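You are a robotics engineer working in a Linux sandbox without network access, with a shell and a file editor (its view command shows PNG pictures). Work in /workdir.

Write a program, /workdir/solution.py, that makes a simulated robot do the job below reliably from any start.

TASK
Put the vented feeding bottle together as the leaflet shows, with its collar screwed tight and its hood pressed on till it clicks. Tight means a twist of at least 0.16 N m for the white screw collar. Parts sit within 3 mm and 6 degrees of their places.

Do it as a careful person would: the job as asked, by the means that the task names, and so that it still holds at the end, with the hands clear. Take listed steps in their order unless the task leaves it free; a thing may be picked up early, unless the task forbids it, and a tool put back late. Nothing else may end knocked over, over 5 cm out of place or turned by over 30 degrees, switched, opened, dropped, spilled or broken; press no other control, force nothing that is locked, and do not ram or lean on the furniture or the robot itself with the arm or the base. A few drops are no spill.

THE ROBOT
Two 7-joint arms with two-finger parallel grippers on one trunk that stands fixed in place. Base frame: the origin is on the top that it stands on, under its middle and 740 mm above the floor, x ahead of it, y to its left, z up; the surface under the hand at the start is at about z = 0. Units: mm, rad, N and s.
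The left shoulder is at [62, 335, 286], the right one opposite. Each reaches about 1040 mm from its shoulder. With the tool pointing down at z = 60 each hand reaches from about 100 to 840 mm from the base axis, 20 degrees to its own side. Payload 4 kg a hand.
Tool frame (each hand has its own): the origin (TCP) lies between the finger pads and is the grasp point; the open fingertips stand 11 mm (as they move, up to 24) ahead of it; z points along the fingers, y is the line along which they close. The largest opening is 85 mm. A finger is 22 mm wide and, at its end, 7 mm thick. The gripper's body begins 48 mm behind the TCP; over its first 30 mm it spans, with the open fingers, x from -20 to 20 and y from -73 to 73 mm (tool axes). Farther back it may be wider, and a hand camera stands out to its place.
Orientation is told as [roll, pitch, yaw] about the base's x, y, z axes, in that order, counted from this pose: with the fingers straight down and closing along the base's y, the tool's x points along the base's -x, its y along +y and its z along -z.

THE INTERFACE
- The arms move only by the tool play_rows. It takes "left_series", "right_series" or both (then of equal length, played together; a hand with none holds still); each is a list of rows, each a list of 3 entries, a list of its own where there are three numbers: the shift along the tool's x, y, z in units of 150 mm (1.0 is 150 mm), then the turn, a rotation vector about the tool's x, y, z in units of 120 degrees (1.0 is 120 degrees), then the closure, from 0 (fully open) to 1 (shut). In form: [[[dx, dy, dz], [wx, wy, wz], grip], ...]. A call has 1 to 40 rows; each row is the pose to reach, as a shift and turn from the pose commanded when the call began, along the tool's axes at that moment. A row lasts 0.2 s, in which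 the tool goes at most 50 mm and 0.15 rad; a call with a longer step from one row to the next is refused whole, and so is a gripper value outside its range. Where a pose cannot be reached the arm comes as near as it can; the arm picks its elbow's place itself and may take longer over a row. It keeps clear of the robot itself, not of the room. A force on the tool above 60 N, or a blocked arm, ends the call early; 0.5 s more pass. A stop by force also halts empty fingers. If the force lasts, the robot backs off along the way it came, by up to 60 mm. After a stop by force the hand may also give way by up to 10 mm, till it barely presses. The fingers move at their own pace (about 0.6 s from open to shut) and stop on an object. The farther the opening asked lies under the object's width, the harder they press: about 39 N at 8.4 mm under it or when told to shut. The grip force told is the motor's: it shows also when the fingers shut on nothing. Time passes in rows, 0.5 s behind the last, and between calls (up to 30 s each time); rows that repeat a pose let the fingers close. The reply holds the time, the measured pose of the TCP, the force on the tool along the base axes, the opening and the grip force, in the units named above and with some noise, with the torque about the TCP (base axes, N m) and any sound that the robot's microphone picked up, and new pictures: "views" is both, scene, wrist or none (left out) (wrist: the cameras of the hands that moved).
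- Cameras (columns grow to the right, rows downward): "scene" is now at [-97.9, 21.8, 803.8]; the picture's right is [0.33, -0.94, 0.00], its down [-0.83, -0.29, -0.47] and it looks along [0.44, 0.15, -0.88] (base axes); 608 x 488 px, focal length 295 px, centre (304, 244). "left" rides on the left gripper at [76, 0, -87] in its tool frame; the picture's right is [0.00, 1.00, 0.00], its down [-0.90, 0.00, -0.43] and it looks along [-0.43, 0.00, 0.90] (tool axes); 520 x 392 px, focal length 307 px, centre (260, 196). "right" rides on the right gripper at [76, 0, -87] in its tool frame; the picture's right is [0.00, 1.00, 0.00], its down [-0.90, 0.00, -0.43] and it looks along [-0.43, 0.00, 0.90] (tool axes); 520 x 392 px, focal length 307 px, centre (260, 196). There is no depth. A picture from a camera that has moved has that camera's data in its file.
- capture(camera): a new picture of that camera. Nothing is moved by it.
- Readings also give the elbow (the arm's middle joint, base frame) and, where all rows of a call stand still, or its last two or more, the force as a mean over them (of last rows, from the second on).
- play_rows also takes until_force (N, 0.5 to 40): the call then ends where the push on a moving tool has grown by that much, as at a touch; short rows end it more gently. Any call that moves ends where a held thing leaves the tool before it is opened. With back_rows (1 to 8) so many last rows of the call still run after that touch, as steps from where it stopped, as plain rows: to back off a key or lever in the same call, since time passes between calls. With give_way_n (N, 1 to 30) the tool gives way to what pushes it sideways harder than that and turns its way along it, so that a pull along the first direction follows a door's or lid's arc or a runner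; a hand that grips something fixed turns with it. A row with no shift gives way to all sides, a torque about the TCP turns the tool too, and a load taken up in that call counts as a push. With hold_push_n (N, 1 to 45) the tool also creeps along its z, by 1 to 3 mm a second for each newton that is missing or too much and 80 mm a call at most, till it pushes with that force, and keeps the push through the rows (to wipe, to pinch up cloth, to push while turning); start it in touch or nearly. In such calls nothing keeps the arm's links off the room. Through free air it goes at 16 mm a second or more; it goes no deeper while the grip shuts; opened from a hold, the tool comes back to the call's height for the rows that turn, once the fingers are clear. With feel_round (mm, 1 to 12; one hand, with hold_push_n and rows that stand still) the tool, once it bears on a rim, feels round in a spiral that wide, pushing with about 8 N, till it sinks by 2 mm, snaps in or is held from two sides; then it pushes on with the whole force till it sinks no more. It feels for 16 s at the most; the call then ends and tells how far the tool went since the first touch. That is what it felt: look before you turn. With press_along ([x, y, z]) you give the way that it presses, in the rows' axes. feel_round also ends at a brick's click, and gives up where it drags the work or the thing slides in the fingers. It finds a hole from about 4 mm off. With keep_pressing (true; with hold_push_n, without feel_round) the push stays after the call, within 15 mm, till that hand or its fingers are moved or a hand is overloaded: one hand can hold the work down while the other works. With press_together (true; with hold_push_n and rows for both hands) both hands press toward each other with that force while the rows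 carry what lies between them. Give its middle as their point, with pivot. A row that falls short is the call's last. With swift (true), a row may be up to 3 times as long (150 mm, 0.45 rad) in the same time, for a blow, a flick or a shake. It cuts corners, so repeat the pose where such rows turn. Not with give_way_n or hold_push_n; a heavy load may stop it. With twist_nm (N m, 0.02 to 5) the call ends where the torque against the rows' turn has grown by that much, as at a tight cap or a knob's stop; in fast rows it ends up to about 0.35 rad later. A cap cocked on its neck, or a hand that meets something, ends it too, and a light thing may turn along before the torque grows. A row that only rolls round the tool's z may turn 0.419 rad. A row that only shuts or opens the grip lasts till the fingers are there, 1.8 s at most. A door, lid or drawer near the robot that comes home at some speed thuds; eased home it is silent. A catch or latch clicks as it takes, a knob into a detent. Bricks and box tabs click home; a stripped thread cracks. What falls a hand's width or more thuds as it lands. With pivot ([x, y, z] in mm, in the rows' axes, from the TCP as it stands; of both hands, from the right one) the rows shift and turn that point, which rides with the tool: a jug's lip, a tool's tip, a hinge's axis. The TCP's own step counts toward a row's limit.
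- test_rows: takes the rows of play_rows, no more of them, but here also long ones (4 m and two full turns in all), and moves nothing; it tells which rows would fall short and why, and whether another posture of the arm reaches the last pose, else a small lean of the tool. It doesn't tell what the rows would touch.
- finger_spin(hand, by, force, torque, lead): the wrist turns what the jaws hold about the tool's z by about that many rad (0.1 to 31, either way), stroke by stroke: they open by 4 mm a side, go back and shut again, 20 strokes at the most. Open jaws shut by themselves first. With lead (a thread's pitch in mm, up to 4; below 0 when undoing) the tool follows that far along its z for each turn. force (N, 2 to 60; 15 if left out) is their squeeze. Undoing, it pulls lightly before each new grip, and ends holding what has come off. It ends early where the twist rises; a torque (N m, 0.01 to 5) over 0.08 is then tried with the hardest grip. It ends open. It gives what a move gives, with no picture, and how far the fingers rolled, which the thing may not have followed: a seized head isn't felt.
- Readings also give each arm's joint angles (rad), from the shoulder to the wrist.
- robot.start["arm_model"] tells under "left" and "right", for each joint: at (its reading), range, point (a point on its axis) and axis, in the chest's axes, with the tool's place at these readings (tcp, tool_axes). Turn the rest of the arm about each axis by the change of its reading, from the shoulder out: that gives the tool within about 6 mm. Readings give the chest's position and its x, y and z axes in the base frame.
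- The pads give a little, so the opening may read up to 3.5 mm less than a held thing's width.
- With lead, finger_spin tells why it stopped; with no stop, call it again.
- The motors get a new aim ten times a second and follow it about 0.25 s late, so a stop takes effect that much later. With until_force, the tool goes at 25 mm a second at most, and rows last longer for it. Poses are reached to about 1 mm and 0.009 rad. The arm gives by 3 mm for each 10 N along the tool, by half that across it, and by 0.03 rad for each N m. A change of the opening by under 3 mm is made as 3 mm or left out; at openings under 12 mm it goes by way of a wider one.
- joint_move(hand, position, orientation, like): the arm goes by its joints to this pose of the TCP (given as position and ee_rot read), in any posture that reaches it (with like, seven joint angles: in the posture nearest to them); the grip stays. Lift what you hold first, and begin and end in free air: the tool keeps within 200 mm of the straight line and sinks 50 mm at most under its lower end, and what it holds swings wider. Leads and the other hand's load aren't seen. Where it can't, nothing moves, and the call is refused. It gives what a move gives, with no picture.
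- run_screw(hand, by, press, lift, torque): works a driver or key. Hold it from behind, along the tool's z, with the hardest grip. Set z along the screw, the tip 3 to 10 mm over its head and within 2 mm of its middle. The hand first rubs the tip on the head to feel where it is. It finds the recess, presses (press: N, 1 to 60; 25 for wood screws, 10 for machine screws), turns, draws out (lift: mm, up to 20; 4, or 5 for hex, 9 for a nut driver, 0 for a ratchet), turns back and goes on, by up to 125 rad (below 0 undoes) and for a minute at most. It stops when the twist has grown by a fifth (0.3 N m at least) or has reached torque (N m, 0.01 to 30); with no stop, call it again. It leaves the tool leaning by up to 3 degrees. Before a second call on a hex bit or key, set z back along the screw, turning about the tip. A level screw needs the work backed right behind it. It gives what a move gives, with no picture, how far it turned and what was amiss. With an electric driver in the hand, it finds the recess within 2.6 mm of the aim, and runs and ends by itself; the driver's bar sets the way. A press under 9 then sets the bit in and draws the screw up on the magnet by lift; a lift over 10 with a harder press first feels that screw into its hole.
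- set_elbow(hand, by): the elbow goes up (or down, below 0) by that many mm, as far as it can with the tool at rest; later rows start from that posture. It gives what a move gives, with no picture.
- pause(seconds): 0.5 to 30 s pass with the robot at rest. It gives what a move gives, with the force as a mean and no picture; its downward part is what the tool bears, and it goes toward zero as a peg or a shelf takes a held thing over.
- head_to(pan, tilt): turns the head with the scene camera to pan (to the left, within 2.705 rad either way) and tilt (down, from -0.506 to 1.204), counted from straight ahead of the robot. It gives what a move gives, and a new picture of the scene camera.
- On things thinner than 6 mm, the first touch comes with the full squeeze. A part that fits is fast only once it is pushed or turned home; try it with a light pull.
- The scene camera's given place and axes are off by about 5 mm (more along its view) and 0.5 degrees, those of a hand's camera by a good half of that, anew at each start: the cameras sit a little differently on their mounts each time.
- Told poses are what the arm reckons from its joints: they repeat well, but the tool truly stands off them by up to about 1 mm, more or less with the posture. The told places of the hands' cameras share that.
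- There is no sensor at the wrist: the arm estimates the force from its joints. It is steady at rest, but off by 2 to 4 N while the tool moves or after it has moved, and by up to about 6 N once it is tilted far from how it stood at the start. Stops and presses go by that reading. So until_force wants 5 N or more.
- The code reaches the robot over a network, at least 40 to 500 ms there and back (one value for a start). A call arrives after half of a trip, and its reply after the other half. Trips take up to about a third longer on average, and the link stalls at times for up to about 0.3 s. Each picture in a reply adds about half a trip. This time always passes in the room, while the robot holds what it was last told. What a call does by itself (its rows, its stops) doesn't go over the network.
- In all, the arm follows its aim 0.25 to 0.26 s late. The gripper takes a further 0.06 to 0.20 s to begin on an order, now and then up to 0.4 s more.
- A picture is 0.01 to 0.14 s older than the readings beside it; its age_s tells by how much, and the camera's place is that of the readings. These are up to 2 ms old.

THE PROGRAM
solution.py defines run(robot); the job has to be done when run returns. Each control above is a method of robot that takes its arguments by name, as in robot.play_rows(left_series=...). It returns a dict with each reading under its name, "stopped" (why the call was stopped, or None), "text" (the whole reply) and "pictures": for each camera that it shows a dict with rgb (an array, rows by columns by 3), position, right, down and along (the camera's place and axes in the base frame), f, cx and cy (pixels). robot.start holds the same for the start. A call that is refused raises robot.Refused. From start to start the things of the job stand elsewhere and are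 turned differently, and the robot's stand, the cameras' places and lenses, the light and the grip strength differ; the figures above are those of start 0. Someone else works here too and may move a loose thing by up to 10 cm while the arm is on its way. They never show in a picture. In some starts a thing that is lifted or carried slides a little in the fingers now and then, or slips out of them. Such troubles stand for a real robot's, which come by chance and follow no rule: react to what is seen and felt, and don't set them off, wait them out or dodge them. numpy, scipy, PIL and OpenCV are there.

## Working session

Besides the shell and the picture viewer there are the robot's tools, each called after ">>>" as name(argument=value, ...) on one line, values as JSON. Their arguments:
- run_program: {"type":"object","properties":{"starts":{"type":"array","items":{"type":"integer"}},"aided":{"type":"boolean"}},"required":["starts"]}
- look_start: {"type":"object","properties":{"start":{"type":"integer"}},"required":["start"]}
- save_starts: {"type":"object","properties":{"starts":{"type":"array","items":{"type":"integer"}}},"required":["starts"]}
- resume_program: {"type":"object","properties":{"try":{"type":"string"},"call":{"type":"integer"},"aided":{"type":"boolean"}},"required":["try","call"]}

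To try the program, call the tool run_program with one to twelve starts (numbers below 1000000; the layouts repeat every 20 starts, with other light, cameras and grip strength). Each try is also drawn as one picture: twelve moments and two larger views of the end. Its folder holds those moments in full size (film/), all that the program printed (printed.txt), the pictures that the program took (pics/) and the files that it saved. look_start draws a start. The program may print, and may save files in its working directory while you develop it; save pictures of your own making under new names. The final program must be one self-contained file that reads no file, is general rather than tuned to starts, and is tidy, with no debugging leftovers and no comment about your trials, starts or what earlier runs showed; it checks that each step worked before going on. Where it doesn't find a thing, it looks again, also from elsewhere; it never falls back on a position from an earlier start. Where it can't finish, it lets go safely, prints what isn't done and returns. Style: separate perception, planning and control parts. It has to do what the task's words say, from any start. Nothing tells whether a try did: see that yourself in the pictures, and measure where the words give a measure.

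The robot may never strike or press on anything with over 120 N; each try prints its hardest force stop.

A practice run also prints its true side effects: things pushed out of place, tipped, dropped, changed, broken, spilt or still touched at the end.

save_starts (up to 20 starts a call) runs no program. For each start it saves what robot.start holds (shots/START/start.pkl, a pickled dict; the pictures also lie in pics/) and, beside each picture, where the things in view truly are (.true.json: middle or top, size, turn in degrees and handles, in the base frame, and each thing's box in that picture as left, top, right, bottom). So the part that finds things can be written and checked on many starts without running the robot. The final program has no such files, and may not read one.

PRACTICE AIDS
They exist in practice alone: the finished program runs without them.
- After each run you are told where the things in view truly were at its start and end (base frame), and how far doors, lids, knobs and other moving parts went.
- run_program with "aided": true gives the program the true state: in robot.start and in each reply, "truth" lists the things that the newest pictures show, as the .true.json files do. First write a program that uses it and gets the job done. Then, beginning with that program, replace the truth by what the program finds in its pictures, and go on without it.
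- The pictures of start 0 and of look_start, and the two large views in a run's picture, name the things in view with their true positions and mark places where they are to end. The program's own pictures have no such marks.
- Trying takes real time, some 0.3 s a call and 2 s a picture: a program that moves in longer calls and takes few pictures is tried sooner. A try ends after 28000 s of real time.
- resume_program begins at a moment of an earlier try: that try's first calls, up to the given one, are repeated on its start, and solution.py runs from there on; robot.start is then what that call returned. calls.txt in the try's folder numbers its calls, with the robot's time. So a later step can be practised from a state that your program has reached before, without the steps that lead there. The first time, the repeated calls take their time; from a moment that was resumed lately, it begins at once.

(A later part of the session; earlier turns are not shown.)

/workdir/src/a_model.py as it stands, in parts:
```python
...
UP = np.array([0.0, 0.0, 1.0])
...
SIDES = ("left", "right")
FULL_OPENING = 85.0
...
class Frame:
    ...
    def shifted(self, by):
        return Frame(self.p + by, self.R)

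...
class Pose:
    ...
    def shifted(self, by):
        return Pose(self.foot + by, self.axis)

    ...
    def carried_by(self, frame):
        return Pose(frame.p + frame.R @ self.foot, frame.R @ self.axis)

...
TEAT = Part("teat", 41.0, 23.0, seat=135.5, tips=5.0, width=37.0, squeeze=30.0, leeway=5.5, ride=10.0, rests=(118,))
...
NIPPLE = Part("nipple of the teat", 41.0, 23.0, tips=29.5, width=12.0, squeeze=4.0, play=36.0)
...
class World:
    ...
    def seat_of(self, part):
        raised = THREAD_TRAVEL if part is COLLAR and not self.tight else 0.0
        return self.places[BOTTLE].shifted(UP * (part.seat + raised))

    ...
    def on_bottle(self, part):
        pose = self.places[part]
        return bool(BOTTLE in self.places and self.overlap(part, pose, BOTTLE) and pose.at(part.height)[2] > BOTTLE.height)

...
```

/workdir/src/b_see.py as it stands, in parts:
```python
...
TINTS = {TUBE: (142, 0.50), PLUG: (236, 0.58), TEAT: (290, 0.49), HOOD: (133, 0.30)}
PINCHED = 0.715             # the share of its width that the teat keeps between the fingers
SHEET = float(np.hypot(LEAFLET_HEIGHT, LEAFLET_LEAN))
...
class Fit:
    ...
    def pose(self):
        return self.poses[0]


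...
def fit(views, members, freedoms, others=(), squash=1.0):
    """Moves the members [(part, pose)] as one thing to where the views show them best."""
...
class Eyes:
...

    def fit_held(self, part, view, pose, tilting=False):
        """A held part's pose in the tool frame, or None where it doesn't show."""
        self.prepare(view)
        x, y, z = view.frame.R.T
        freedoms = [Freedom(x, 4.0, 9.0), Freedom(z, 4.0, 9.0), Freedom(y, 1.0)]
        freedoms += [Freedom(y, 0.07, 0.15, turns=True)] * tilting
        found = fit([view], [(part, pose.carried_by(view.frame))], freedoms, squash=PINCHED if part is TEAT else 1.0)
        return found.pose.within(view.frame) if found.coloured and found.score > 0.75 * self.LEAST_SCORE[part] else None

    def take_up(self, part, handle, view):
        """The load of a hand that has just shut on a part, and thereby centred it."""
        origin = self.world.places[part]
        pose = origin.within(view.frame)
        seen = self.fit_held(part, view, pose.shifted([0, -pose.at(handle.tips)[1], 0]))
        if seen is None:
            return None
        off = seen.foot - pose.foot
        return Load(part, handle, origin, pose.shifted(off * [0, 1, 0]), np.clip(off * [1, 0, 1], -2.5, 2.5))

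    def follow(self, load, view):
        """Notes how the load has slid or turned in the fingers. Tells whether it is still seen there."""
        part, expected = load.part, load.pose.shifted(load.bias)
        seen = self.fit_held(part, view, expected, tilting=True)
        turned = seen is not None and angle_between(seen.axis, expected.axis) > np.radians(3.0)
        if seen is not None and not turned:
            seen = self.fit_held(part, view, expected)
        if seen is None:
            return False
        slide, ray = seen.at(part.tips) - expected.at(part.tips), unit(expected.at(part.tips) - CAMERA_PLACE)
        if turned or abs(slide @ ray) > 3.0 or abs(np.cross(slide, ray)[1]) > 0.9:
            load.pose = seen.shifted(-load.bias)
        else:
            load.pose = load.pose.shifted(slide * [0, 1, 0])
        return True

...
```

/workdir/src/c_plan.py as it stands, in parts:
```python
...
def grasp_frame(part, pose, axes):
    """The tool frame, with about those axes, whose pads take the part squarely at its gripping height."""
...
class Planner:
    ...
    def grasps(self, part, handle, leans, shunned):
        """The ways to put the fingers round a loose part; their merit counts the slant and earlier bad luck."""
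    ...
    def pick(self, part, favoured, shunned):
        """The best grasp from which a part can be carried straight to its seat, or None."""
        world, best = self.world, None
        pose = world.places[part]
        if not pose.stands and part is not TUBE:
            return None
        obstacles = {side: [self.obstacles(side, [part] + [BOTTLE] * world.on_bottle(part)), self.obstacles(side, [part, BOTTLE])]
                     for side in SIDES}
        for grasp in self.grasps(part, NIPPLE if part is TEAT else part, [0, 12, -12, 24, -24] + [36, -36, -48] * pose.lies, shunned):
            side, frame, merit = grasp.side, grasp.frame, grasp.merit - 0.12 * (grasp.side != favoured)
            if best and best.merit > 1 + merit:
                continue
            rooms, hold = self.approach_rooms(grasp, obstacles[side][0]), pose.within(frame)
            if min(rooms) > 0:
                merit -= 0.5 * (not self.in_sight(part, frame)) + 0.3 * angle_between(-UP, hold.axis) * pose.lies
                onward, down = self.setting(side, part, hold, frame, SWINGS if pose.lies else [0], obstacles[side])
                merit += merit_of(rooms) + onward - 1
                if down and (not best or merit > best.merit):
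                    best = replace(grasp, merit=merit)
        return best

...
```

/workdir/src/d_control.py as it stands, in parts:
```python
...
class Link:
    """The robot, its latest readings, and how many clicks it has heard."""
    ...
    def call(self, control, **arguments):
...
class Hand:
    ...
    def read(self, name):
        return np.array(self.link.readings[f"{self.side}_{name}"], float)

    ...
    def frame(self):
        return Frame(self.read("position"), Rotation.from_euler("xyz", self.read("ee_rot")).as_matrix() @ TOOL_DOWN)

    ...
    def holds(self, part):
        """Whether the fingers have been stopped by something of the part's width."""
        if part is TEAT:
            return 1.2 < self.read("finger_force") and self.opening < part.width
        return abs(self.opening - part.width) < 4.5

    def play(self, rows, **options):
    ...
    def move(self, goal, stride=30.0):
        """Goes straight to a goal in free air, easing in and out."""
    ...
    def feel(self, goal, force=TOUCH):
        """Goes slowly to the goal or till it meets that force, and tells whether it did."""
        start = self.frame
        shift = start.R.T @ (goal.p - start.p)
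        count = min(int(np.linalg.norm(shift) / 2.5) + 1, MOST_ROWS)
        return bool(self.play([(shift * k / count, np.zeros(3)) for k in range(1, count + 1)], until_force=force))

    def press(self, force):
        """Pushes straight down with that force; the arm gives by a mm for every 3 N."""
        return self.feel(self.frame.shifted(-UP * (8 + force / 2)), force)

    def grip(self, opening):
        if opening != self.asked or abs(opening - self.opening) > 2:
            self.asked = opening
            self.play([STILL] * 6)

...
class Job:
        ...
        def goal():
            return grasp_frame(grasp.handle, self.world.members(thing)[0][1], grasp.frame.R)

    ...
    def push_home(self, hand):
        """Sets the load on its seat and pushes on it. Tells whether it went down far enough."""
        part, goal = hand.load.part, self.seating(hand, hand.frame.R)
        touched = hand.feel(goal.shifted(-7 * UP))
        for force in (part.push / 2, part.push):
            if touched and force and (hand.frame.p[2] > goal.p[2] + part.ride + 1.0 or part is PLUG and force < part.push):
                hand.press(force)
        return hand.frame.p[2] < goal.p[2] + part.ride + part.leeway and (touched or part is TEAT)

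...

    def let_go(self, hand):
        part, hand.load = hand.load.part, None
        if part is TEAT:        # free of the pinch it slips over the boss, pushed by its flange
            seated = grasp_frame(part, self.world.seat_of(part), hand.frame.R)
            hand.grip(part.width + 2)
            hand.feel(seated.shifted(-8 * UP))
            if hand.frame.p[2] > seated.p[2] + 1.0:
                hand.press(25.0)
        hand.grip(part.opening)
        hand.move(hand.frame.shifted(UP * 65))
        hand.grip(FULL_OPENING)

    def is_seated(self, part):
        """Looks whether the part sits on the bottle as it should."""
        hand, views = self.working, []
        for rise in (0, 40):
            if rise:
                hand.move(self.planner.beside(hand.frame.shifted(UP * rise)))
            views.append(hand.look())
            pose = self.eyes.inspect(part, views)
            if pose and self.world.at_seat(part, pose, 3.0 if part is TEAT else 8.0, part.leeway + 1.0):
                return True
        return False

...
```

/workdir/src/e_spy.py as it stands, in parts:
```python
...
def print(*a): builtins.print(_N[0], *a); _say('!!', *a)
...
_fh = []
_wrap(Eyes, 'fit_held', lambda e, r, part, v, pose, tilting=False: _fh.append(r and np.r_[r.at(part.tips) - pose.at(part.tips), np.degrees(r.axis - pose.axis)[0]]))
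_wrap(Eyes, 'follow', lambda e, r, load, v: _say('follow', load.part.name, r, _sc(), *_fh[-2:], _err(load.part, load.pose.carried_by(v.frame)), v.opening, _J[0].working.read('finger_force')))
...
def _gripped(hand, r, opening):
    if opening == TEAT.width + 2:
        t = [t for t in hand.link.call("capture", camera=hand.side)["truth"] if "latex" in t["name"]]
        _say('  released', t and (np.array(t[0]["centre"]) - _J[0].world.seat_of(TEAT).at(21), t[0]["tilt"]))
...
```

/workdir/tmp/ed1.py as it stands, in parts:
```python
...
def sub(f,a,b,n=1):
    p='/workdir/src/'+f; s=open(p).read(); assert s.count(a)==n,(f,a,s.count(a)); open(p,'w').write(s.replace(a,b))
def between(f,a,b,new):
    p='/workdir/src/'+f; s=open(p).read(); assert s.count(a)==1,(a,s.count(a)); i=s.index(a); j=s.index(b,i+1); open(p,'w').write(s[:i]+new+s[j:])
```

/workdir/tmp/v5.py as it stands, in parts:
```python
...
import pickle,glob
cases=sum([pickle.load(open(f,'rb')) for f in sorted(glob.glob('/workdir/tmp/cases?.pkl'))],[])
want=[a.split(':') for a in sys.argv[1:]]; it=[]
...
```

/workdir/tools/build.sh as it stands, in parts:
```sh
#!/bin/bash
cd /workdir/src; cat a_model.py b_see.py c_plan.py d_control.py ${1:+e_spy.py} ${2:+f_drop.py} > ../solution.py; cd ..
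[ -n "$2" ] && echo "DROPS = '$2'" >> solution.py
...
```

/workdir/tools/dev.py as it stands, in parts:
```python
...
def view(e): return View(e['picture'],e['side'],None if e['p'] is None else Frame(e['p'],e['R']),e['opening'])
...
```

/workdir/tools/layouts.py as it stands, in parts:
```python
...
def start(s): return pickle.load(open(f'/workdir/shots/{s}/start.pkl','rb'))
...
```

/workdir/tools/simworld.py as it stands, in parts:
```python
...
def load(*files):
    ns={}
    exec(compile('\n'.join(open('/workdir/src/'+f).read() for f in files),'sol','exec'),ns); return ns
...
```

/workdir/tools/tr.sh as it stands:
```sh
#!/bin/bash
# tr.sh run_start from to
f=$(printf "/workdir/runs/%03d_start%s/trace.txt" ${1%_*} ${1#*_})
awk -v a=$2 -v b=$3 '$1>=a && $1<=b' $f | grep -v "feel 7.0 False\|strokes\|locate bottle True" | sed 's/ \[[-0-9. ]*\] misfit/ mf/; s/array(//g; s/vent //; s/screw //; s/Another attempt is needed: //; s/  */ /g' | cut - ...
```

```bash
cd /workdir && python3 - <<'EOF'
import sys; sys.path.insert(0,'/workdir/tmp')
from ed1 import *
sub('b_see.py', '''    def fit_held(self, part, view, pose, tilting=False):''', '''    def fit_held(self, part, handle, view, pose, tilting=False):''')
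sub('b_see.py', '''        found = fit([view], [(part, pose.carried_by(view.frame))], freedoms, squash=PINCHED if part is TEAT else 1.0)
''', '''        squash = {NIPPLE: PINCHED, TEAT: min(view.opening / TEAT.width, 1.0)}.get(handle, 1.0)
        found = fit([view], [(part, pose.carried_by(view.frame))], freedoms, squash=squash)
''')
sub('b_see.py', 'that the teat keeps between the fingers', 'that the teat keeps while its nipple is held')
sub('b_see.py', 'self.fit_held(part, view, pose.shifted', 'self.fit_held(part, handle, view, pose.shifted')
sub('b_see.py', 'self.fit_held(part, view, expected, tilting=True)', 'self.fit_held(part, load.handle, view, expected, tilting=True)')
sub('b_see.py', 'self.fit_held(part, view, expected)', 'self.fit_held(part, load.handle, view, expected)')
sub('c_plan.py', '''        for grasp in self.grasps(part, NIPPLE if part is TEAT else part, [0, 12''', '''        handle = NIPPLE if part is TEAT and not world.on_bottle(part) else part
        for grasp in self.grasps(part, handle, [0, 12''')
sub('d_control.py', '''        if part is TEAT:
            return 1.2''', '''        if part in (TEAT, NIPPLE):
            return 1.2''')
sub('d_control.py', '(touched or part is TEAT)', '(touched or hand.load.handle is TEAT)')
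sub('d_control.py', '''            hand.grip(part.width + 2)
''', '''            hand.move(hand.frame.shifted(UP * 2.5))
            hand.grip(part.width + 2)
''')
sub('e_spy.py', "lambda e, r, part, v, pose, tilting=False", "lambda e, r, part, h, v, pose, tilting=False")
EOF
cat src/f_drop.py; tools/build.sh spy
```

```text
# ---------------------------------------------------------------- development: practice drops
_rng, _plan = [], {}
_move, _seize = Hand.move, Job.take
def _take(job, part):
    if not _rng:
        import zlib
        _rng.append(np.random.default_rng(zlib.crc32(job.link.robot.start['pictures']['scene']['rgb'].tobytes())))
    hand = _seize(job, part)
    if part not in _plan and _KEY[part.name] in DROPS:
        _plan[part] = [int(_rng[0].choice([0, 0, 1, 1, 1, 2])), _rng[0].uniform(0.15, 1.0)]
    return hand
Job.take = _take
def _mv(hand, goal, stride=30.0):
    plan = hand.load and _plan.get(hand.load.part)
    if plan:
        plan[0] -= 1
        if plan[0] == -1:
            start = hand.frame
            _move(hand, start.toward(goal, plan[1]), stride)
            part = hand.load.part
            _say('DROP', part.name, hand.load.pose.carried_by(hand.frame).foot)
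            builtins.print('DROP', part.name, hand.load.pose.carried_by(hand.frame).foot.round())
            hand.asked = part.width + 6
            load, hand.load = hand.load, None
            step = start.R.T @ unit(goal.p - start.p) * 12
            hand.play([(step * k, np.zeros(3)) for k in (1, 2, 3)] + [(step * 3, np.zeros(3))] * 3)
            hand.load = load
            hand.drop_load()
    return _move(hand, goal, stride)
Hand.move = _mv
1980 solution.py
```

>>> run_program(starts=[53,55,56,57,58,59,50,54,43,48,52,27], aided=true)

```text
start 53: the program ran to its end; ended at 504 s after 234 calls; force stops 0; side effects: none; picture: runs/054_start53/film.png
truly, at the start (base frame, mm): wide-neck feeding bottle middle [197.0, 8.0, 63.0], turned -102.0 degrees; blue vent tube middle [293.0, 186.0, 65.0], turned -98.0 degrees; green vent plug middle [268.0, 119.0, 13.0], turned -98.0 degrees; yellow latex teat middle [239.0, -99.0, 25.0], turned -104.0 degrees; white screw collar middle [254.0, -173.0, 21.0], turned -104.0 degrees; blue teat hood middle [206.0, -231.0, 25.0], turned -104.0 degrees; feeding bottle leaflet middle [542.0, -35.0, 133.0], turned -84.0 degrees; vent parts tray middle [278.0, 153.0, 32.0], turned -98.0 degrees; teat parts tray middle [237.0, -169.0, 7.0], turned -104.0 degrees
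truly, at the end (base frame, mm): wide-neck feeding bottle middle [196.0, 9.0, 63.0], turned -102.0 degrees; blue vent tube middle [195.0, 8.0, 73.0], turned -101.0 degrees; yellow latex teat middle [195.0, 9.0, 156.0], turned 122.0 degrees; white screw collar middle [196.0, 9.0, 131.0], turned -104.0 degrees; blue teat hood middle [196.0, 9.0, 163.0], turned -104.0 degrees; vent parts tray middle [278.0, 153.0, 32.0], turned -98.0 degrees; teat parts tray middle [237.0, -169.0, 7.0], turned -104.0 degrees; feeding bottle leaflet middle [542.0, -35.0, 133.0], turned -84.0 degrees
59 Another attempt is needed: the fingers touched something on their way to the vent plug.
233 The bottle is put together: the collar is tight and the hood has clicked.

start 55: the program ran to its end; ended at 459 s after 215 calls; force stops 0; side effects: none; picture: runs/054_start55/film.png
truly, at the start (base frame, mm): wide-neck feeding bottle middle [540.0, -80.0, 63.0], turned 0.0 degrees; blue vent tube middle [355.0, -114.0, 65.0], turned 21.0 degrees; green vent plug middle [426.0, -104.0, 13.0], turned 21.0 degrees; yellow latex teat middle [631.0, -81.0, 25.0], turned 3.0 degrees; white screw collar middle [697.0, -45.0, 21.0], turned 3.0 degrees; blue teat hood middle [767.0, -74.0, 25.0], turned 3.0 degrees; feeding bottle leaflet middle [438.0, 178.0, 133.0], turned -12.0 degrees; vent parts tray middle [391.0, -111.0, 32.0], turned 21.0 degrees
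truly, at the end (base frame, mm): wide-neck feeding bottle middle [542.0, -77.0, 63.0], turned -1.0 degrees; yellow latex teat middle [542.0, -77.0, 156.0], turned 123.0 degrees; white screw collar middle [542.0, -77.0, 131.0], turned 3.0 degrees; blue teat hood middle [542.0, -77.0, 163.0], turned 4.0 degrees; feeding bottle leaflet middle [438.0, 178.0, 133.0], turned -12.0 degrees; vent parts tray middle [391.0, -111.0, 32.0], turned 21.0 degrees; teat parts tray middle [698.0, -63.0, 7.0], turned 3.0 degrees
203 Another attempt is needed: the right hand didn't get where it was sent (out of reach).
214 The bottle is put together: the collar is tight and the hood has clicked.

start 56: the program ran to its end; ended at 498 s after 214 calls; force stops 0; side effects: none; picture: runs/054_start56/film.png
truly, at the start (base frame, mm): wide-neck feeding bottle middle [221.0, 40.0, 63.0], turned -84.0 degrees; blue vent tube middle [197.0, 237.0, 65.0], turned -81.0 degrees; green vent plug middle [193.0, 166.0, 13.0], turned -81.0 degrees; yellow latex teat middle [240.0, -91.0, 25.0], turned -100.0 degrees; white screw collar middle [261.0, -164.0, 21.0], turned -100.0 degrees; blue teat hood middle [216.0, -225.0, 25.0], turned -100.0 degrees; feeding bottle leaflet middle [567.0, -113.0, 133.0], turned -93.0 degrees; teat parts tray middle [243.0, -161.0, 7.0], turned -100.0 degrees; vent parts tray middle [192.0, 201.0, 32.0], turned -81.0 degrees
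truly, at the end (base frame, mm): wide-neck feeding bottle middle [223.0, 43.0, 63.0], turned -90.0 degrees; yellow latex teat middle [223.0, 43.0, 156.0], turned -101.0 degrees; white screw collar middle [223.0, 43.0, 131.0], turned -107.0 degrees; blue teat hood middle [223.0, 43.0, 163.0], turned -101.0 degrees; vent parts tray middle [192.0, 201.0, 32.0], turned -81.0 degrees; teat parts tray middle [243.0, -161.0, 7.0], turned -100.0 degrees
213 The bottle is put together: the collar is tight and the hood has clicked.

start 57: the program ran to its end; ended at 463 s after 208 calls; force stops 0; side effects: none; picture: runs/054_start57/film.png
truly, at the start (base frame, mm): wide-neck feeding bottle middle [540.0, -92.0, 63.0], turned 13.0 degrees; blue vent tube middle [349.0, -83.0, 65.0], turned -18.0 degrees; green vent plug middle [411.0, -119.0, 13.0], turned -18.0 degrees; yellow latex teat middle [656.0, -106.0, 25.0], turned 0.0 degrees; white screw collar middle [724.0, -73.0, 21.0], turned 0.0 degrees; blue teat hood middle [792.0, -105.0, 25.0], turned 0.0 degrees; feeding bottle leaflet middle [574.0, 195.0, 133.0], turned -18.0 degrees; vent parts tray middle [379.0, -104.0, 32.0], turned -18.0 degrees; teat parts tray middle [724.0, -91.0, 7.0], turned 0.0 degrees
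truly, at the end (base frame, mm): wide-neck feeding bottle middle [540.0, -91.0, 63.0], turned 13.0 degrees; yellow latex teat middle [540.0, -91.0, 156.0], turned -80.0 degrees; white screw collar middle [540.0, -91.0, 131.0], turned 0.0 degrees; blue teat hood middle [540.0, -91.0, 163.0], turned 1.0 degrees; vent parts tray middle [379.0, -104.0, 32.0], turned -18.0 degrees; feeding bottle leaflet middle [574.0, 195.0, 133.0], turned -18.0 degrees; teat parts tray middle [724.0, -90.0, 7.0], turned 0.0 degrees
207 The bottle is put together: the collar is tight and the hood has clicked.

start 58: the program ran to its end; ended at 468 s after 217 calls; force stops 0; side effects: none; picture: runs/054_start58/film.png
truly, at the start (base frame, mm): wide-neck feeding bottle middle [450.0, -82.0, 63.0], turned 10.0 degrees; blue vent tube middle [239.0, -121.0, 65.0], turned 8.0 degrees; green vent plug middle [310.0, -127.0, 13.0], turned 8.0 degrees; yellow latex teat middle [546.0, -136.0, 25.0], turned 2.0 degrees; white screw collar middle [613.0, -101.0, 21.0], turned 2.0 degrees; blue teat hood middle [682.0, -131.0, 25.0], turned 2.0 degrees; feeding bottle leaflet middle [376.0, 230.0, 133.0], turned 15.0 degrees; teat parts tray middle [614.0, -119.0, 7.0], turned 2.0 degrees; vent parts tray middle [275.0, -126.0, 32.0], turned 8.0 degrees
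truly, at the end (base frame, mm): wide-neck feeding bottle middle [451.0, -82.0, 63.0], turned 11.0 degrees; yellow latex teat middle [452.0, -83.0, 156.0], turned 5.0 degrees; white screw collar middle [451.0, -82.0, 131.0], turned 4.0 degrees; blue teat hood middle [451.0, -82.0, 163.0], turned 2.0 degrees; teat parts tray middle [614.0, -119.0, 7.0], turned 2.0 degrees; vent parts tray middle [275.0, -126.0, 32.0], turned 8.0 degrees; feeding bottle leaflet middle [376.0, 230.0, 133.0], turned 15.0 degrees
216 The bottle is put together: the collar is tight and the hood has clicked.

start 59: the program ran to its end; ended at 490 s after 213 calls; force stops 0; side effects: none; picture: runs/054_start59/film.png
truly, at the start (base frame, mm): wide-neck feeding bottle middle [282.0, 145.0, 63.0], turned -81.0 degrees; blue vent tube middle [295.0, 333.0, 65.0], turned -89.0 degrees; green vent plug middle [280.0, 263.0, 13.0], turned -89.0 degrees; yellow latex teat middle [272.0, -2.0, 25.0], turned -96.0 degrees; white screw collar middle [298.0, -73.0, 21.0], turned -96.0 degrees; blue teat hood middle [258.0, -137.0, 25.0], turned -96.0 degrees; feeding bottle leaflet middle [557.0, 174.0, 133.0], turned -90.0 degrees; teat parts tray middle [280.0, -71.0, 7.0], turned -96.0 degrees; vent parts tray middle [285.0, 298.0, 32.0], turned -89.0 degrees
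truly, at the end (base frame, mm): wide-neck feeding bottle middle [281.0, 143.0, 63.0], turned -82.0 degrees; yellow latex teat middle [281.0, 143.0, 156.0], turned -127.0 degrees; white screw collar middle [281.0, 143.0, 131.0], turned -96.0 degrees; blue teat hood middle [281.0, 143.0, 163.0], turned -96.0 degrees; vent parts tray middle [285.0, 298.0, 32.0], turned -89.0 degrees; feeding bottle leaflet middle [557.0, 174.0, 133.0], turned -90.0 degrees; teat parts tray middle [280.0, -71.0, 7.0], turned -96.0 degrees
212 The bottle is put together: the collar is tight and the hood has clicked.

start 50: the program ran to its end; ended at 506 s after 226 calls; force stops 0; side effects: none; picture: runs/054_start50/film.png
truly, at the start (base frame, mm): wide-neck feeding bottle middle [244.0, 10.0, 63.0], turned -89.0 degrees; blue vent tube middle [220.0, 213.0, 65.0], turned -55.0 degrees; green vent plug middle [248.0, 146.0, 13.0], turned -55.0 degrees; yellow latex teat middle [256.0, -92.0, 25.0], turned -86.0 degrees; white screw collar middle [293.0, -158.0, 21.0], turned -86.0 degrees; blue teat hood middle [264.0, -228.0, 25.0], turned -86.0 degrees; feeding bottle leaflet middle [490.0, -96.0, 133.0], turned -96.0 degrees; teat parts tray middle [275.0, -159.0, 7.0], turned -86.0 degrees; vent parts tray middle [232.0, 178.0, 32.0], turned -55.0 degrees
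truly, at the end (base frame, mm): wide-neck feeding bottle middle [244.0, 9.0, 63.0], turned -91.0 degrees; yellow latex teat middle [243.0, 8.0, 156.0], turned -80.0 degrees; white screw collar middle [244.0, 9.0, 131.0], turned -87.0 degrees; blue teat hood middle [244.0, 9.0, 163.0], turned -82.0 degrees; feeding bottle leaflet middle [490.0, -96.0, 133.0], turned -96.0 degrees; vent parts tray middle [232.0, 178.0, 32.0], turned -55.0 degrees; teat parts tray middle [275.0, -160.0, 7.0], turned -86.0 degrees
57 Another attempt is needed: the vent plug is not where it was.
225 The bottle is put together: the collar is tight and the hood has clicked.

start 54: the program ran to its end; ended at 519 s after 218 calls; force stops 0; side effects: none; picture: runs/054_start54/film.png
truly, at the start (base frame, mm): wide-neck feeding bottle middle [213.0, 72.0, 63.0], turned -96.0 degrees; blue vent tube middle [314.0, 244.0, 65.0], turned -88.0 degrees; green vent plug middle [302.0, 173.0, 13.0], turned -88.0 degrees; yellow latex teat middle [230.0, -49.0, 25.0], turned -92.0 degrees; white screw collar middle [261.0, -118.0, 21.0], turned -92.0 degrees; blue teat hood middle [226.0, -185.0, 25.0], turned -92.0 degrees; feeding bottle leaflet middle [532.0, -35.0, 133.0], turned -79.0 degrees; vent parts tray middle [305.0, 209.0, 32.0], turned -88.0 degrees; teat parts tray middle [243.0, -117.0, 7.0], turned -92.0 degrees
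truly, at the end (base frame, mm): wide-neck feeding bottle middle [211.0, 70.0, 63.0], turned -96.0 degrees; yellow latex teat middle [211.0, 71.0, 156.0], turned -88.0 degrees; white screw collar middle [211.0, 70.0, 131.0], turned -91.0 degrees; blue teat hood middle [211.0, 70.0, 163.0], turned -91.0 degrees; vent parts tray middle [305.0, 209.0, 32.0], turned -88.0 degrees; teat parts tray middle [243.0, -117.0, 7.0], turned -92.0 degrees; feeding bottle leaflet middle [532.0, -35.0, 133.0], turned -79.0 degrees
217 The bottle is put together: the collar is tight and the hood has clicked.

start 43: the program ran to its end; ended at 600 s after 234 calls; force stops 0; side effects: none; picture: runs/054_start43/film.png
truly, at the start (base frame, mm): wide-neck feeding bottle middle [223.0, 4.0, 63.0], turned -103.0 degrees; blue vent tube middle [240.0, 183.0, 65.0], turned -93.0 degrees; green vent plug middle [221.0, 114.0, 13.0], turned -93.0 degrees; yellow latex teat middle [208.0, -106.0, 25.0], turned -104.0 degrees; white screw collar middle [225.0, -180.0, 21.0], turned -104.0 degrees; blue teat hood middle [177.0, -239.0, 25.0], turned -104.0 degrees; feeding bottle leaflet middle [505.0, -2.0, 133.0], turned -87.0 degrees; vent parts tray middle [228.0, 149.0, 32.0], turned -93.0 degrees; teat parts tray middle [207.0, -176.0, 7.0], turned -104.0 degrees
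truly, at the end (base frame, mm): wide-neck feeding bottle middle [223.0, 4.0, 63.0], turned -100.0 degrees; blue vent tube middle [223.0, 4.0, 73.0], turned -111.0 degrees; yellow latex teat middle [223.0, 5.0, 156.0], turned -108.0 degrees; white screw collar middle [223.0, 4.0, 131.0], turned -156.0 degrees; blue teat hood middle [223.0, 4.0, 162.0], turned -100.0 degrees; vent parts tray middle [228.0, 149.0, 32.0], turned -93.0 degrees; feeding bottle leaflet middle [505.0, -2.0, 133.0], turned -87.0 degrees; teat parts tray middle [207.0, -176.0, 7.0], turned -104.0 degrees
126 Another attempt is needed: the screw collar is not where it was.
233 The bottle is put together: the collar is tight and the hood has clicked.

start 48: the program ran to its end; ended at 519 s after 230 calls; force stops 0; side effects: none; picture: runs/054_start48/film.png
truly, at the start (base frame, mm): wide-neck feeding bottle middle [227.0, 65.0, 63.0], turned -84.0 degrees; blue vent tube middle [276.0, 252.0, 65.0], turned -98.0 degrees; green vent plug middle [252.0, 184.0, 13.0], turned -98.0 degrees; yellow latex teat middle [232.0, -45.0, 25.0], turned -104.0 degrees; white screw collar middle [247.0, -119.0, 21.0], turned -104.0 degrees; blue teat hood middle [199.0, -176.0, 25.0], turned -104.0 degrees; feeding bottle leaflet middle [504.0, 76.0, 133.0], turned -84.0 degrees; teat parts tray middle [230.0, -114.0, 7.0], turned -104.0 degrees; vent parts tray middle [261.0, 218.0, 32.0], turned -98.0 degrees
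truly, at the end (base frame, mm): wide-neck feeding bottle middle [227.0, 65.0, 63.0], turned -84.0 degrees; yellow latex teat middle [227.0, 66.0, 156.0], turned -102.0 degrees; white screw collar middle [227.0, 65.0, 131.0], turned -105.0 degrees; blue teat hood middle [227.0, 65.0, 163.0], turned -105.0 degrees; feeding bottle leaflet middle [504.0, 76.0, 133.0], turned -84.0 degrees; vent parts tray middle [261.0, 218.0, 32.0], turned -98.0 degrees; teat parts tray middle [230.0, -114.0, 7.0], turned -104.0 degrees
58 Another attempt is needed: the vent plug is not where it was.
229 The bottle is put together: the collar is tight and the hood has clicked.

start 52: the program ran to its end; ended at 491 s after 221 calls; force stops 0; side effects: none; picture: runs/054_start52/film.png
truly, at the start (base frame, mm): wide-neck feeding bottle middle [231.0, 40.0, 63.0], turned -79.0 degrees; blue vent tube middle [283.0, 263.0, 65.0], turned -103.0 degrees; green vent plug middle [253.0, 198.0, 13.0], turned -103.0 degrees; yellow latex teat middle [167.0, -56.0, 25.0], turned -92.0 degrees; white screw collar middle [197.0, -125.0, 21.0], turned -92.0 degrees; blue teat hood middle [162.0, -192.0, 25.0], turned -92.0 degrees; feeding bottle leaflet middle [505.0, -7.0, 133.0], turned -83.0 degrees; vent parts tray middle [265.0, 231.0, 32.0], turned -103.0 degrees; teat parts tray middle [179.0, -124.0, 7.0], turned -92.0 degrees
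truly, at the end (base frame, mm): wide-neck feeding bottle middle [231.0, 40.0, 63.0], turned -79.0 degrees; blue vent tube middle [231.0, 39.0, 73.0], turned -102.0 degrees; yellow latex teat middle [231.0, 40.0, 156.0], turned 119.0 degrees; white screw collar middle [231.0, 40.0, 131.0], turned -91.0 degrees; blue teat hood middle [231.0, 40.0, 163.0], turned -92.0 degrees; feeding bottle leaflet middle [505.0, -7.0, 133.0], turned -83.0 degrees; teat parts tray middle [180.0, -124.0, 7.0], turned -92.0 degrees; vent parts tray middle [265.0, 231.0, 32.0], turned -103.0 degrees
220 The bottle is put together: the collar is tight and the hood has clicked.

start 27: the program ran to its end; ended at 446 s after 206 calls; force stops 0; side effects: none; picture: runs/054_start27/film.png
truly, at the start (base frame, mm): wide-neck feeding bottle middle [441.0, -47.0, 63.0], turned -15.0 degrees; blue vent tube middle [260.0, -53.0, 65.0], turned -1.0 degrees; green vent plug middle [329.0, -69.0, 13.0], turned -1.0 degrees; yellow latex teat middle [538.0, -118.0, 25.0], turned -3.0 degrees; white screw collar middle [608.0, -89.0, 21.0], turned -3.0 degrees; blue teat hood middle [674.0, -125.0, 25.0], turned -3.0 degrees; feeding bottle leaflet middle [532.0, 171.0, 133.0], turned -14.0 degrees; teat parts tray middle [607.0, -107.0, 7.0], turned -3.0 degrees; vent parts tray middle [295.0, -63.0, 32.0], turned -1.0 degrees
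truly, at the end (base frame, mm): wide-neck feeding bottle middle [441.0, -47.0, 63.0], turned -19.0 degrees; yellow latex teat middle [441.0, -46.0, 156.0], turned -6.0 degrees; white screw collar middle [441.0, -47.0, 131.0], turned -7.0 degrees; blue teat hood middle [441.0, -47.0, 163.0], turned -3.0 degrees; feeding bottle leaflet middle [532.0, 171.0, 133.0], turned -14.0 degrees; vent parts tray middle [295.0, -63.0, 32.0], turned -1.0 degrees; teat parts tray middle [607.0, -106.0, 7.0], turned -3.0 degrees
205 The bottle is put together: the collar is tight and the hood has clicked.
```

```bash
cd /workdir; for r in runs/054_*; do echo $r $(grep -A8 "take_up teat" $r/trace.txt | grep "feel\|released\|inspect" | sed 's/^ *[0-9]* *//; s/6.0 True//; s/inspect teat//; s/array//' | tr '\n' '|'); done; tools/tr.sh 54_55 195 215 170; tools/tr.sh 54_53 50 75 150
```

```text
runs/054_start27 feel z 198.6 seat [-0.3 0.2 6.6]|released (([ 0.1, -2.8, -0.5]), 0)|feel z 160.1 goal [0.6 0.3 4.8]| 0.87/1.0 [ 0.2 -0.4 -0.5] err [-0.7 0.7 -0. ] tilt 1.2/0|
runs/054_start43 feel z 202.2 seat [-0. -0.6 10.9]|released (([ 0.1, 0.3, -0.5]), 0)|feel z 161.5 goal [-0.1 -0.4 6.2]| 0.84/1.0 [-0.6 -0.2 0.6] err [ 0.4 -0.3 1.1] tilt 0.5/0|
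runs/054_start48 feel z 199.1 seat [ 0.3 -0.3 9.6]|released (([-0.9, -0.1, -0.5]), 0)|feel z 160.4 goal [ 0.6 -0. 5.1]| 0.84/1.0 [-0.4 0.4 -0.5] err [0.7 0.4 0. ] tilt 0.7/0|
runs/054_start50 feel z 205.7 seat [ 1. 0.1 10.3]|released (([-0.2, 0. , -0.5]), 0)|feel z 160.7 goal [0.2 0.3 5.4]| 0.86/1.0 [-0.7 -1.2 -0.8] err [-0.4 -0.2 -0.3] tilt 0.4/0|
runs/054_start52 feel z 198.9 seat [ 0.5 -0.4 9.7]|released (([-0.2, 0. , 0.5]), 4)|feel z 164.0 goal [-0.1 -0.5 8.2]| 0.84/1.0 [0. 0.2 1.3] err [-0.3 -0.4 0.8] tilt 2.8/3|
runs/054_start53 feel z 198.9 seat [ 0.1 -0.4 6.6]|released (([ 2.1, -1.9, 2.5]), 9)|feel z 163.3 goal [-0.6 -0.4 8. ]| 0.84/1.0 [-0.6 0.3 -0. ] err [ 0.3 1.1 -1.5] tilt 0.4/1|
runs/054_start54 feel z 198.8 seat [-0.2 0.2 9.5]|released (([-5.8, 2.9, 4.5]), 16)|feel z 160.1 goal [ 0.4 -0.6 4.8]| 0.90/1.0 [ 0.3 0.2 -2. ] err [ 0.1 0.3 -1.5] tilt 0.5/0|
runs/054_start55 feel z 198.2 seat [0.5 0.2 9.6]|released (([-1.8, 0.6, 0.5]), 3)|feel z 163.5 goal [0.6 0. 8.2]| 0.84/1.0 [ 1.5 -1.1 1. ] err [ 2. -0.6 0.5] tilt 1.3/3|
runs/054_start56 feel z 197.7 seat [-0.3 0. 9.2]|released (([-0. , -0.6, -0.5]), 0)|feel z 160.4 goal [0.3 0. 5.1]| 0.85/1.0 [ 0.5 0.3 -0.1] err [0.7 0.8 0.4] tilt 0.5/0|
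runs/054_start57 feel z 198.3 seat [ 0.2 -0.4 9.5]|released (([-1.6, 1.1, 1.5]), 7)|feel z 164.0 goal [0.6 0.2 8.7]| 0.88/1.0 [ 0.2 -0.2 1.6] err [ 0.8 -0.1 0.1] tilt 0.7/1|
runs/054_start58 feel z 198.9 seat [0.8 0.4 9.8]|released (([ 0.2, -1. , -0.5]), 0)|feel z 186.3 goal [-0.2 -0. 31. ]|feel 25.0 False z 166.2 goal [-0.1 -0.3 0.4]| 0.89/1.0 [ 0.4 -0.6 -0.4] err [0.2 0.5 0.1] tilt 0.4/0|
runs/054_start59 feel z 198.8 seat [-0.5 -0.1 9.7]|released (([-1.6, -1.5, 2.5]), 10)|feel z 160.5 goal [0.1 0.8 5.2]| 0.90/1.0 [ 0.5 -0.9 -0.3] err [ 0.1 -1.5 0.2] tilt 0.3/1|
196 inspect hood 0.73/1.0 [-1. 0. -0.3] err [ 0.4 -0.3 -0.8] tilt 0.4/0
198 measure r bottle True 0.74/0.5 err [ 0.8 -0.1 -0.5] tilt 0.0/0 mf +0.6
201 feel 6.0 True z 212.0 goal [ 0.3 -0. 10.5]
202 play_rows heard: snap
202 feel 40.0 False z 210.7 goal [ 2.8 2. 26.7]
203 !! the right hand didn't get where it was sent (out of reach).
208 measure r bottle True 0.72/0.5 err [ 1.2 -1. 0.5] tilt 0.0/0 mf +0.3
211 feel 6.0 True z 211.1 goal [0.4 0.4 9.4]
214 inspect hood 0.77/1.0 [-0.4 0.1 -1.2] err [ 0.6 -1. -0.7] tilt 0.9/0
214 !! The bottle is put together: the collar is tight and the hood has clicked.
215 end t 458.9
 50 inspect tube 0.80/1.0 [-0.8 -0.1 -0.5] err [-1.2 -0.3 -0.5] tilt 0.3/0
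 54 measure r plug True 0.92/1.0 err [-0. 0. 0.] tilt 0.0/0 mf +0.2
 56 measure r plug True 0.94/1.0 err [-0.1 0.2 0. ] tilt 0.0/0 mf +0.3
 59 feel 7.0 True z 44.0 goal [0.7 0.5 6.1]
 59 !! the fingers touched something on their way to the plug.
 63 rivals plug [297. 110.]/3 0.46 332 [297. 110.]/3 0.46 332 [297. 110.]/1 0.46 332 [297. 110.]/2 0.46 332 [296. 110.]/2 0.46 332
 63 locate plug True 0.92/1.0 err [-1.2 0.7 2.7] tilt 3.1/0
 68 measure r plug True 0.91/1.0 err [-0.6 0.6 2.9] tilt 0.0/0 mf -0.5
 70 measure r plug True 0.93/1.0 err [-0.3 0.8 2.2] tilt 0.0/0 mf +0.5
 74 measure r plug True 0.81/0.9 err [-0.6 0.3 0.6] tilt 0.0/0 mf +1.4
```

```bash
cd /workdir && for s in 53 54 57 59; do grep -h "feel 6.0 True z 19" runs/054_start$s/trace.txt; done; cat > tmp/exp_rel.py <<'EOF'

def run(robot):
    np.set_printoptions(precision=0, suppress=True)
    link = Link(robot)
    if robot.start['t'] > 400:
        class A: side="right"
        h = Hand(link, A); h.asked = 14
        print(h.frame.p, h.read("wrist_force"), h.read("joint angles"))
        h.press(40.0); print(link.readings["text"][:900])
        r = link.call("pause", seconds=0.5); print(h.frame.p, h.read("wrist_force"))
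        g = h.frame.shifted(UP * 40)
        try: h.move(g)
        except Setback as s: print(s, link.readings["text"][:900])
        print(h.frame.p - g.p)
        return
    class A: side=min(SIDES, key=lambda s: robot.start[s+"_gripper_width"])
    h = Hand(link, A)
    def look(tag):
        T = link.call("capture", camera=A.side)["truth"]
        t, p = [([t for t in T if k in t["name"]] or [None])[0] for k in ("latex", "plug")]
        c.append(np.array([*(p or t)["centre"][:2], 156]))
        print(tag, t["centre"] - c[0], t["tilt"], '%.1f %.1f' % (h.frame.p[2], h.opening), end=' | ')
    c = []; look('touch')
    h.asked = 4
    h.move(h.frame.shifted(UP * 1.5))
    h.grip(14.5); look('open')
    h.feel(h.frame.shifted(-UP * 20)); look('push')
    h.move(h.frame.shifted(UP * 3)); h.grip(39); look('free')
EOF
cat src/a_model.py src/b_see.py src/c_plan.py src/d_control.py tmp/exp_rel.py > solution.py
```

```text
125   feel 6.0 True z 198.9 seat [ 0.1 -0.4  6.6]
109   feel 6.0 True z 198.8 seat [-0.2  0.2  9.5]
101   feel 6.0 True z 198.3 seat [ 0.2 -0.4  9.5]
102   feel 6.0 True z 198.8 seat [-0.5 -0.1  9.7]
```

>>> resume_program(try="054_start55", call=201, aided=true)

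```text
start 55: the program ran to its end; ended at 444 s after 3 calls; force stops 0; side effects: none; picture: runs/055_start55/film.png
truly, at the start (base frame, mm): wide-neck feeding bottle middle [540.0, -80.0, 63.0], turned 0.0 degrees; blue vent tube middle [355.0, -114.0, 65.0], turned 21.0 degrees; green vent plug middle [426.0, -104.0, 13.0], turned 21.0 degrees; yellow latex teat middle [631.0, -81.0, 25.0], turned 3.0 degrees; white screw collar middle [697.0, -45.0, 21.0], turned 3.0 degrees; blue teat hood middle [767.0, -74.0, 25.0], turned 3.0 degrees; feeding bottle leaflet middle [438.0, 178.0, 133.0], turned -12.0 degrees; vent parts tray middle [391.0, -111.0, 32.0], turned 21.0 degrees
truly, at the end (base frame, mm): wide-neck feeding bottle middle [542.0, -77.0, 63.0], turned -1.0 degrees; blue vent tube middle [543.0, -77.0, 73.0], turned 21.0 degrees; green vent plug middle [542.0, -77.0, 136.0], turned 143.0 degrees; yellow latex teat middle [542.0, -77.0, 156.0], turned 123.0 degrees; white screw collar middle [542.0, -77.0, 131.0], turned 3.0 degrees; blue teat hood middle [542.0, -77.0, 163.0], turned 4.0 degrees; vent parts tray middle [391.0, -111.0, 32.0], turned 21.0 degrees; teat parts tray middle [698.0, -63.0, 7.0], turned 3.0 degrees; feeding bottle leaflet middle [438.0, 178.0, 133.0], turned -12.0 degrees
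[533. -76. 212.] [-1.  0.  0.] [ 1.  0.  0.  2.  0.  1. -1.]
t: 441.9
left_position: [74.8, 544.0, 439.8]
left_ee_rot: [0.0, 0.003, 3.141]
left_wrist_force: [0.3, -0.8, -1.4]
left_moment: [0.23, -0.1, 0.18]
left_gripper_width: 85.1
left_finger_force: 0.1
left_joint angles: [-1.426, -0.23, 0.058, 1.628, 0.01, 1.742, 1.484]
left_elbow: [41.1, 236.0, 696.0]
right_position: [535.5, -74.1, 210.8]
right_ee_rot: [-0.009, 0.431, 2.932]
right_wrist_force: [-7.0, -4.6, 39.0]
right_moment: [-0.4, 0.15, 0.17]
right_gripper_width: 14.5
right_finger_force: 1.9
right_joint angles: [0.742, 0.452, 0.098, 1.7, 0.415, 0.742, -1.141]
right_elbow: [200.1, -208.9, 664.0]
right joints allow a turn about the tool's z of: [3.142, -4.712]
chest position: [-0.0, 0.1, 286.0]
chest axes: [[1.0, 0.0, 0.0008], [0.0, 1.0, -0.0001], [-0.0008, 0.0001, 1.0]]
head pan, tilt: [0.024, 1.052]
heard: snap
[536. -74. 211.] [-7. -5. 39.]
the right hand didn't get where it was sent (out of reach) t: 444.4
left_position: [75.1, 543.9, 439.8]
left_ee_rot: [0.0, 0.002, 3.141]
left_wrist_force: [0.4, -0.8, -1.4]
left_moment: [0.23, -0.1, 0.19]
left_gripper_width: 85.1
left_finger_force: 0.1
left_joint angles: [-1.426, -0.23, 0.058, 1.628, 0.01, 1.742, 1.484]
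left_elbow: [41.1, 236.0, 696.0]
right_position: [532.5, -76.1, 224.1]
right_ee_rot: [0.0, 0.412, 2.937]
right_wrist_force: [0.0, 0.0, -0.9]
right_moment: [0.08, -0.03, 0.14]
right_gripper_width: 14.0
right_finger_force: 0.1
right_joint angles: [0.724, 0.435, 0.08, 1.669, 0.387, 0.803, -1.098]
right_elbow: [197.0, -216.0, 667.2]
right joints allow a turn about the tool's z of: [3.142, -4.712]
chest position: [0.2, 0.1, 286.0]
chest axes: [[1.0, 0.0, 0.0], [0.0, 1.0, 0.0], [0.0, 0.0, 1.0]]
head pan, tilt: [0.024, 1.052]
[ -3.  -2. -27.]
```

>>> resume_program(try="054_start54", call=109, aided=true)

```text
start 54: the program ran to its end; ended at 259 s after 9 calls; force stops 0; side effects: none; picture: runs/056_start54/film.png
truly, at the start (base frame, mm): wide-neck feeding bottle middle [213.0, 72.0, 63.0], turned -96.0 degrees; blue vent tube middle [314.0, 244.0, 65.0], turned -88.0 degrees; green vent plug middle [302.0, 173.0, 13.0], turned -88.0 degrees; yellow latex teat middle [230.0, -49.0, 25.0], turned -92.0 degrees; white screw collar middle [261.0, -118.0, 21.0], turned -92.0 degrees; blue teat hood middle [226.0, -185.0, 25.0], turned -92.0 degrees; feeding bottle leaflet middle [532.0, -35.0, 133.0], turned -79.0 degrees; vent parts tray middle [305.0, 209.0, 32.0], turned -88.0 degrees; teat parts tray middle [243.0, -117.0, 7.0], turned -92.0 degrees
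truly, at the end (base frame, mm): wide-neck feeding bottle middle [213.0, 72.0, 63.0], turned -96.0 degrees; blue vent tube middle [213.0, 71.0, 73.0], turned -89.0 degrees; green vent plug middle [213.0, 71.0, 136.0], turned -88.0 degrees; yellow latex teat middle [213.0, 70.0, 156.0], turned -92.0 degrees; white screw collar middle [261.0, -118.0, 21.0], turned -92.0 degrees; blue teat hood middle [226.0, -185.0, 25.0], turned -92.0 degrees; vent parts tray middle [305.0, 209.0, 32.0], turned -88.0 degrees; teat parts tray middle [243.0, -117.0, 7.0], turned -92.0 degrees; feeding bottle leaflet middle [532.0, -35.0, 133.0], turned -79.0 degrees
touch [-1.  0. 10.] 0 199.0 8.8 | open [ 0. -1.  0.] 0 200.0 14.7 | push [ 1. -1. -1.] 0 184.2 14.7 | free [ 1. -1.  0.] 0 187.5 38.7 |
```

>>> resume_program(try="054_start53", call=125, aided=true)

```text
start 53: the program ran to its end; ended at 260 s after 9 calls; force stops 0; side effects: none; picture: runs/057_start53/film.png
truly, at the start (base frame, mm): wide-neck feeding bottle middle [197.0, 8.0, 63.0], turned -102.0 degrees; blue vent tube middle [293.0, 186.0, 65.0], turned -98.0 degrees; green vent plug middle [268.0, 119.0, 13.0], turned -98.0 degrees; yellow latex teat middle [239.0, -99.0, 25.0], turned -104.0 degrees; white screw collar middle [254.0, -173.0, 21.0], turned -104.0 degrees; blue teat hood middle [206.0, -231.0, 25.0], turned -104.0 degrees; feeding bottle leaflet middle [542.0, -35.0, 133.0], turned -84.0 degrees; vent parts tray middle [278.0, 153.0, 32.0], turned -98.0 degrees; teat parts tray middle [237.0, -169.0, 7.0], turned -104.0 degrees
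truly, at the end (base frame, mm): wide-neck feeding bottle middle [197.0, 8.0, 63.0], turned -102.0 degrees; blue vent tube middle [197.0, 7.0, 73.0], turned -99.0 degrees; green vent plug middle [197.0, 7.0, 136.0], turned -99.0 degrees; yellow latex teat middle [196.0, 6.0, 156.0], turned -102.0 degrees; white screw collar middle [254.0, -173.0, 21.0], turned -104.0 degrees; blue teat hood middle [206.0, -231.0, 25.0], turned -104.0 degrees; vent parts tray middle [278.0, 153.0, 32.0], turned -98.0 degrees; teat parts tray middle [237.0, -169.0, 7.0], turned -104.0 degrees; feeding bottle leaflet middle [542.0, -35.0, 133.0], turned -84.0 degrees
touch [ 1.  0. 10.] 0 198.9 8.5 | open [0. 0. 0.] 0 200.7 14.0 | push [ 0. -1. -1.] 0 185.1 14.0 | free [ 0. -1.  0.] 0 188.0 39.1 |
```

>>> resume_program(try="054_start59", call=102, aided=true)

```text
start 59: the program ran to its end; ended at 232 s after 9 calls; force stops 0; side effects: none; picture: runs/058_start59/film.png
truly, at the start (base frame, mm): wide-neck feeding bottle middle [282.0, 145.0, 63.0], turned -81.0 degrees; blue vent tube middle [295.0, 333.0, 65.0], turned -89.0 degrees; green vent plug middle [280.0, 263.0, 13.0], turned -89.0 degrees; yellow latex teat middle [272.0, -2.0, 25.0], turned -96.0 degrees; white screw collar middle [298.0, -73.0, 21.0], turned -96.0 degrees; blue teat hood middle [258.0, -137.0, 25.0], turned -96.0 degrees; feeding bottle leaflet middle [557.0, 174.0, 133.0], turned -90.0 degrees; teat parts tray middle [280.0, -71.0, 7.0], turned -96.0 degrees; vent parts tray middle [285.0, 298.0, 32.0], turned -89.0 degrees
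truly, at the end (base frame, mm): wide-neck feeding bottle middle [282.0, 145.0, 63.0], turned -81.0 degrees; blue vent tube middle [282.0, 145.0, 73.0], turned -89.0 degrees; green vent plug middle [282.0, 145.0, 136.0], turned -90.0 degrees; yellow latex teat middle [280.0, 147.0, 158.0], turned -101.0 degrees; white screw collar middle [298.0, -73.0, 21.0], turned -96.0 degrees; blue teat hood middle [258.0, -137.0, 25.0], turned -96.0 degrees; vent parts tray middle [285.0, 298.0, 32.0], turned -89.0 degrees; teat parts tray middle [280.0, -71.0, 7.0], turned -96.0 degrees; feeding bottle leaflet middle [557.0, 174.0, 133.0], turned -90.0 degrees
touch [-1.  0. 10.] 0 198.7 8.8 | open [-2.  1.  2.] 7 200.5 14.5 | push [-2.  2.  2.] 7 186.9 14.7 | free [-2.  2.  2.] 7 190.1 39.7 |
```

>>> resume_program(try="049_start52", call=112, aided=true)

```text
start 52: the program ran to its end; ended at 247 s after 9 calls; force stops 0; side effects: none; picture: runs/059_start52/film.png
truly, at the start (base frame, mm): wide-neck feeding bottle middle [231.0, 40.0, 63.0], turned -79.0 degrees; blue vent tube middle [283.0, 263.0, 65.0], turned -103.0 degrees; green vent plug middle [253.0, 198.0, 13.0], turned -103.0 degrees; yellow latex teat middle [167.0, -56.0, 25.0], turned -92.0 degrees; white screw collar middle [197.0, -125.0, 21.0], turned -92.0 degrees; blue teat hood middle [162.0, -192.0, 25.0], turned -92.0 degrees; feeding bottle leaflet middle [505.0, -7.0, 133.0], turned -83.0 degrees; vent parts tray middle [265.0, 231.0, 32.0], turned -103.0 degrees; teat parts tray middle [179.0, -124.0, 7.0], turned -92.0 degrees
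truly, at the end (base frame, mm): wide-neck feeding bottle middle [231.0, 40.0, 63.0], turned -79.0 degrees; blue vent tube middle [231.0, 39.0, 73.0], turned -102.0 degrees; green vent plug middle [231.0, 39.0, 136.0], turned -103.0 degrees; yellow latex teat middle [230.0, 39.0, 156.0], turned -92.0 degrees; white screw collar middle [197.0, -125.0, 21.0], turned -92.0 degrees; blue teat hood middle [162.0, -192.0, 25.0], turned -92.0 degrees; teat parts tray middle [179.0, -124.0, 7.0], turned -92.0 degrees; vent parts tray middle [265.0, 231.0, 32.0], turned -103.0 degrees; feeding bottle leaflet middle [505.0, -7.0, 133.0], turned -83.0 degrees
touch [-1.  0. 10.] 0 198.8 8.9 | open [-1.  0.  8.] 2 200.5 14.9 | push [-1.  0.  0.] 1 185.4 14.9 | free [-1.  0.  0.] 1 188.5 39.6 |
```

```bash
cd /workdir && python3 - <<'EOF'
import sys; sys.path.insert(0,'/workdir/tmp')
from ed1 import *
between('d_control.py', '    def let_go(self, hand):', '    def is_seated', '''    def ease_teat_down(self, hand, handle):
        """Free of the pinch the teat slips over the plug's boss; the loose fingers guide it and push it down."""
        for level in [NIPPLE] * (handle is NIPPLE) + [TEAT]:
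            seated = grasp_frame(level, self.world.seat_of(TEAT), hand.frame.R)
            hand.move(hand.frame.shifted(UP * 1.5))
            hand.grip(level.width + 2.5)
            hand.feel(seated.shifted(-8 * UP))
        if hand.frame.p[2] > seated.p[2] - 1.0:
            hand.feel(seated.shifted(-12 * UP), 20.0)

    def let_go(self, hand):
        load, hand.load = hand.load, None
        if load.part is TEAT:
            self.ease_teat_down(hand, load.handle)
        hand.grip(load.part.opening)
        hand.move(hand.frame.shifted(UP * 65))
        hand.grip(FULL_OPENING)

''')
sub('d_control.py', '''        return self.feel(self.frame.shifted(-UP * (8 + force / 2)), force)
''', '''        goal = self.frame.shifted(-UP * (8 + force / 2))
        if not self.feel(goal, force):      # the aim goes back to where the hand has stayed
            self.play([(goal.R.T @ (self.frame.p - goal.p), np.zeros(3))] * 2)
''')
sub('e_spy.py', 'if opening == TEAT.width + 2:', 'if opening == TEAT.width + 2.5:')
EOF
grep -n "\.press(" src/*.py; tools/build.sh spy
```

```text
src/d_control.py:405:                hand.press(force)
src/d_control.py:516:            hand.press(40.0)
1987 solution.py
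```

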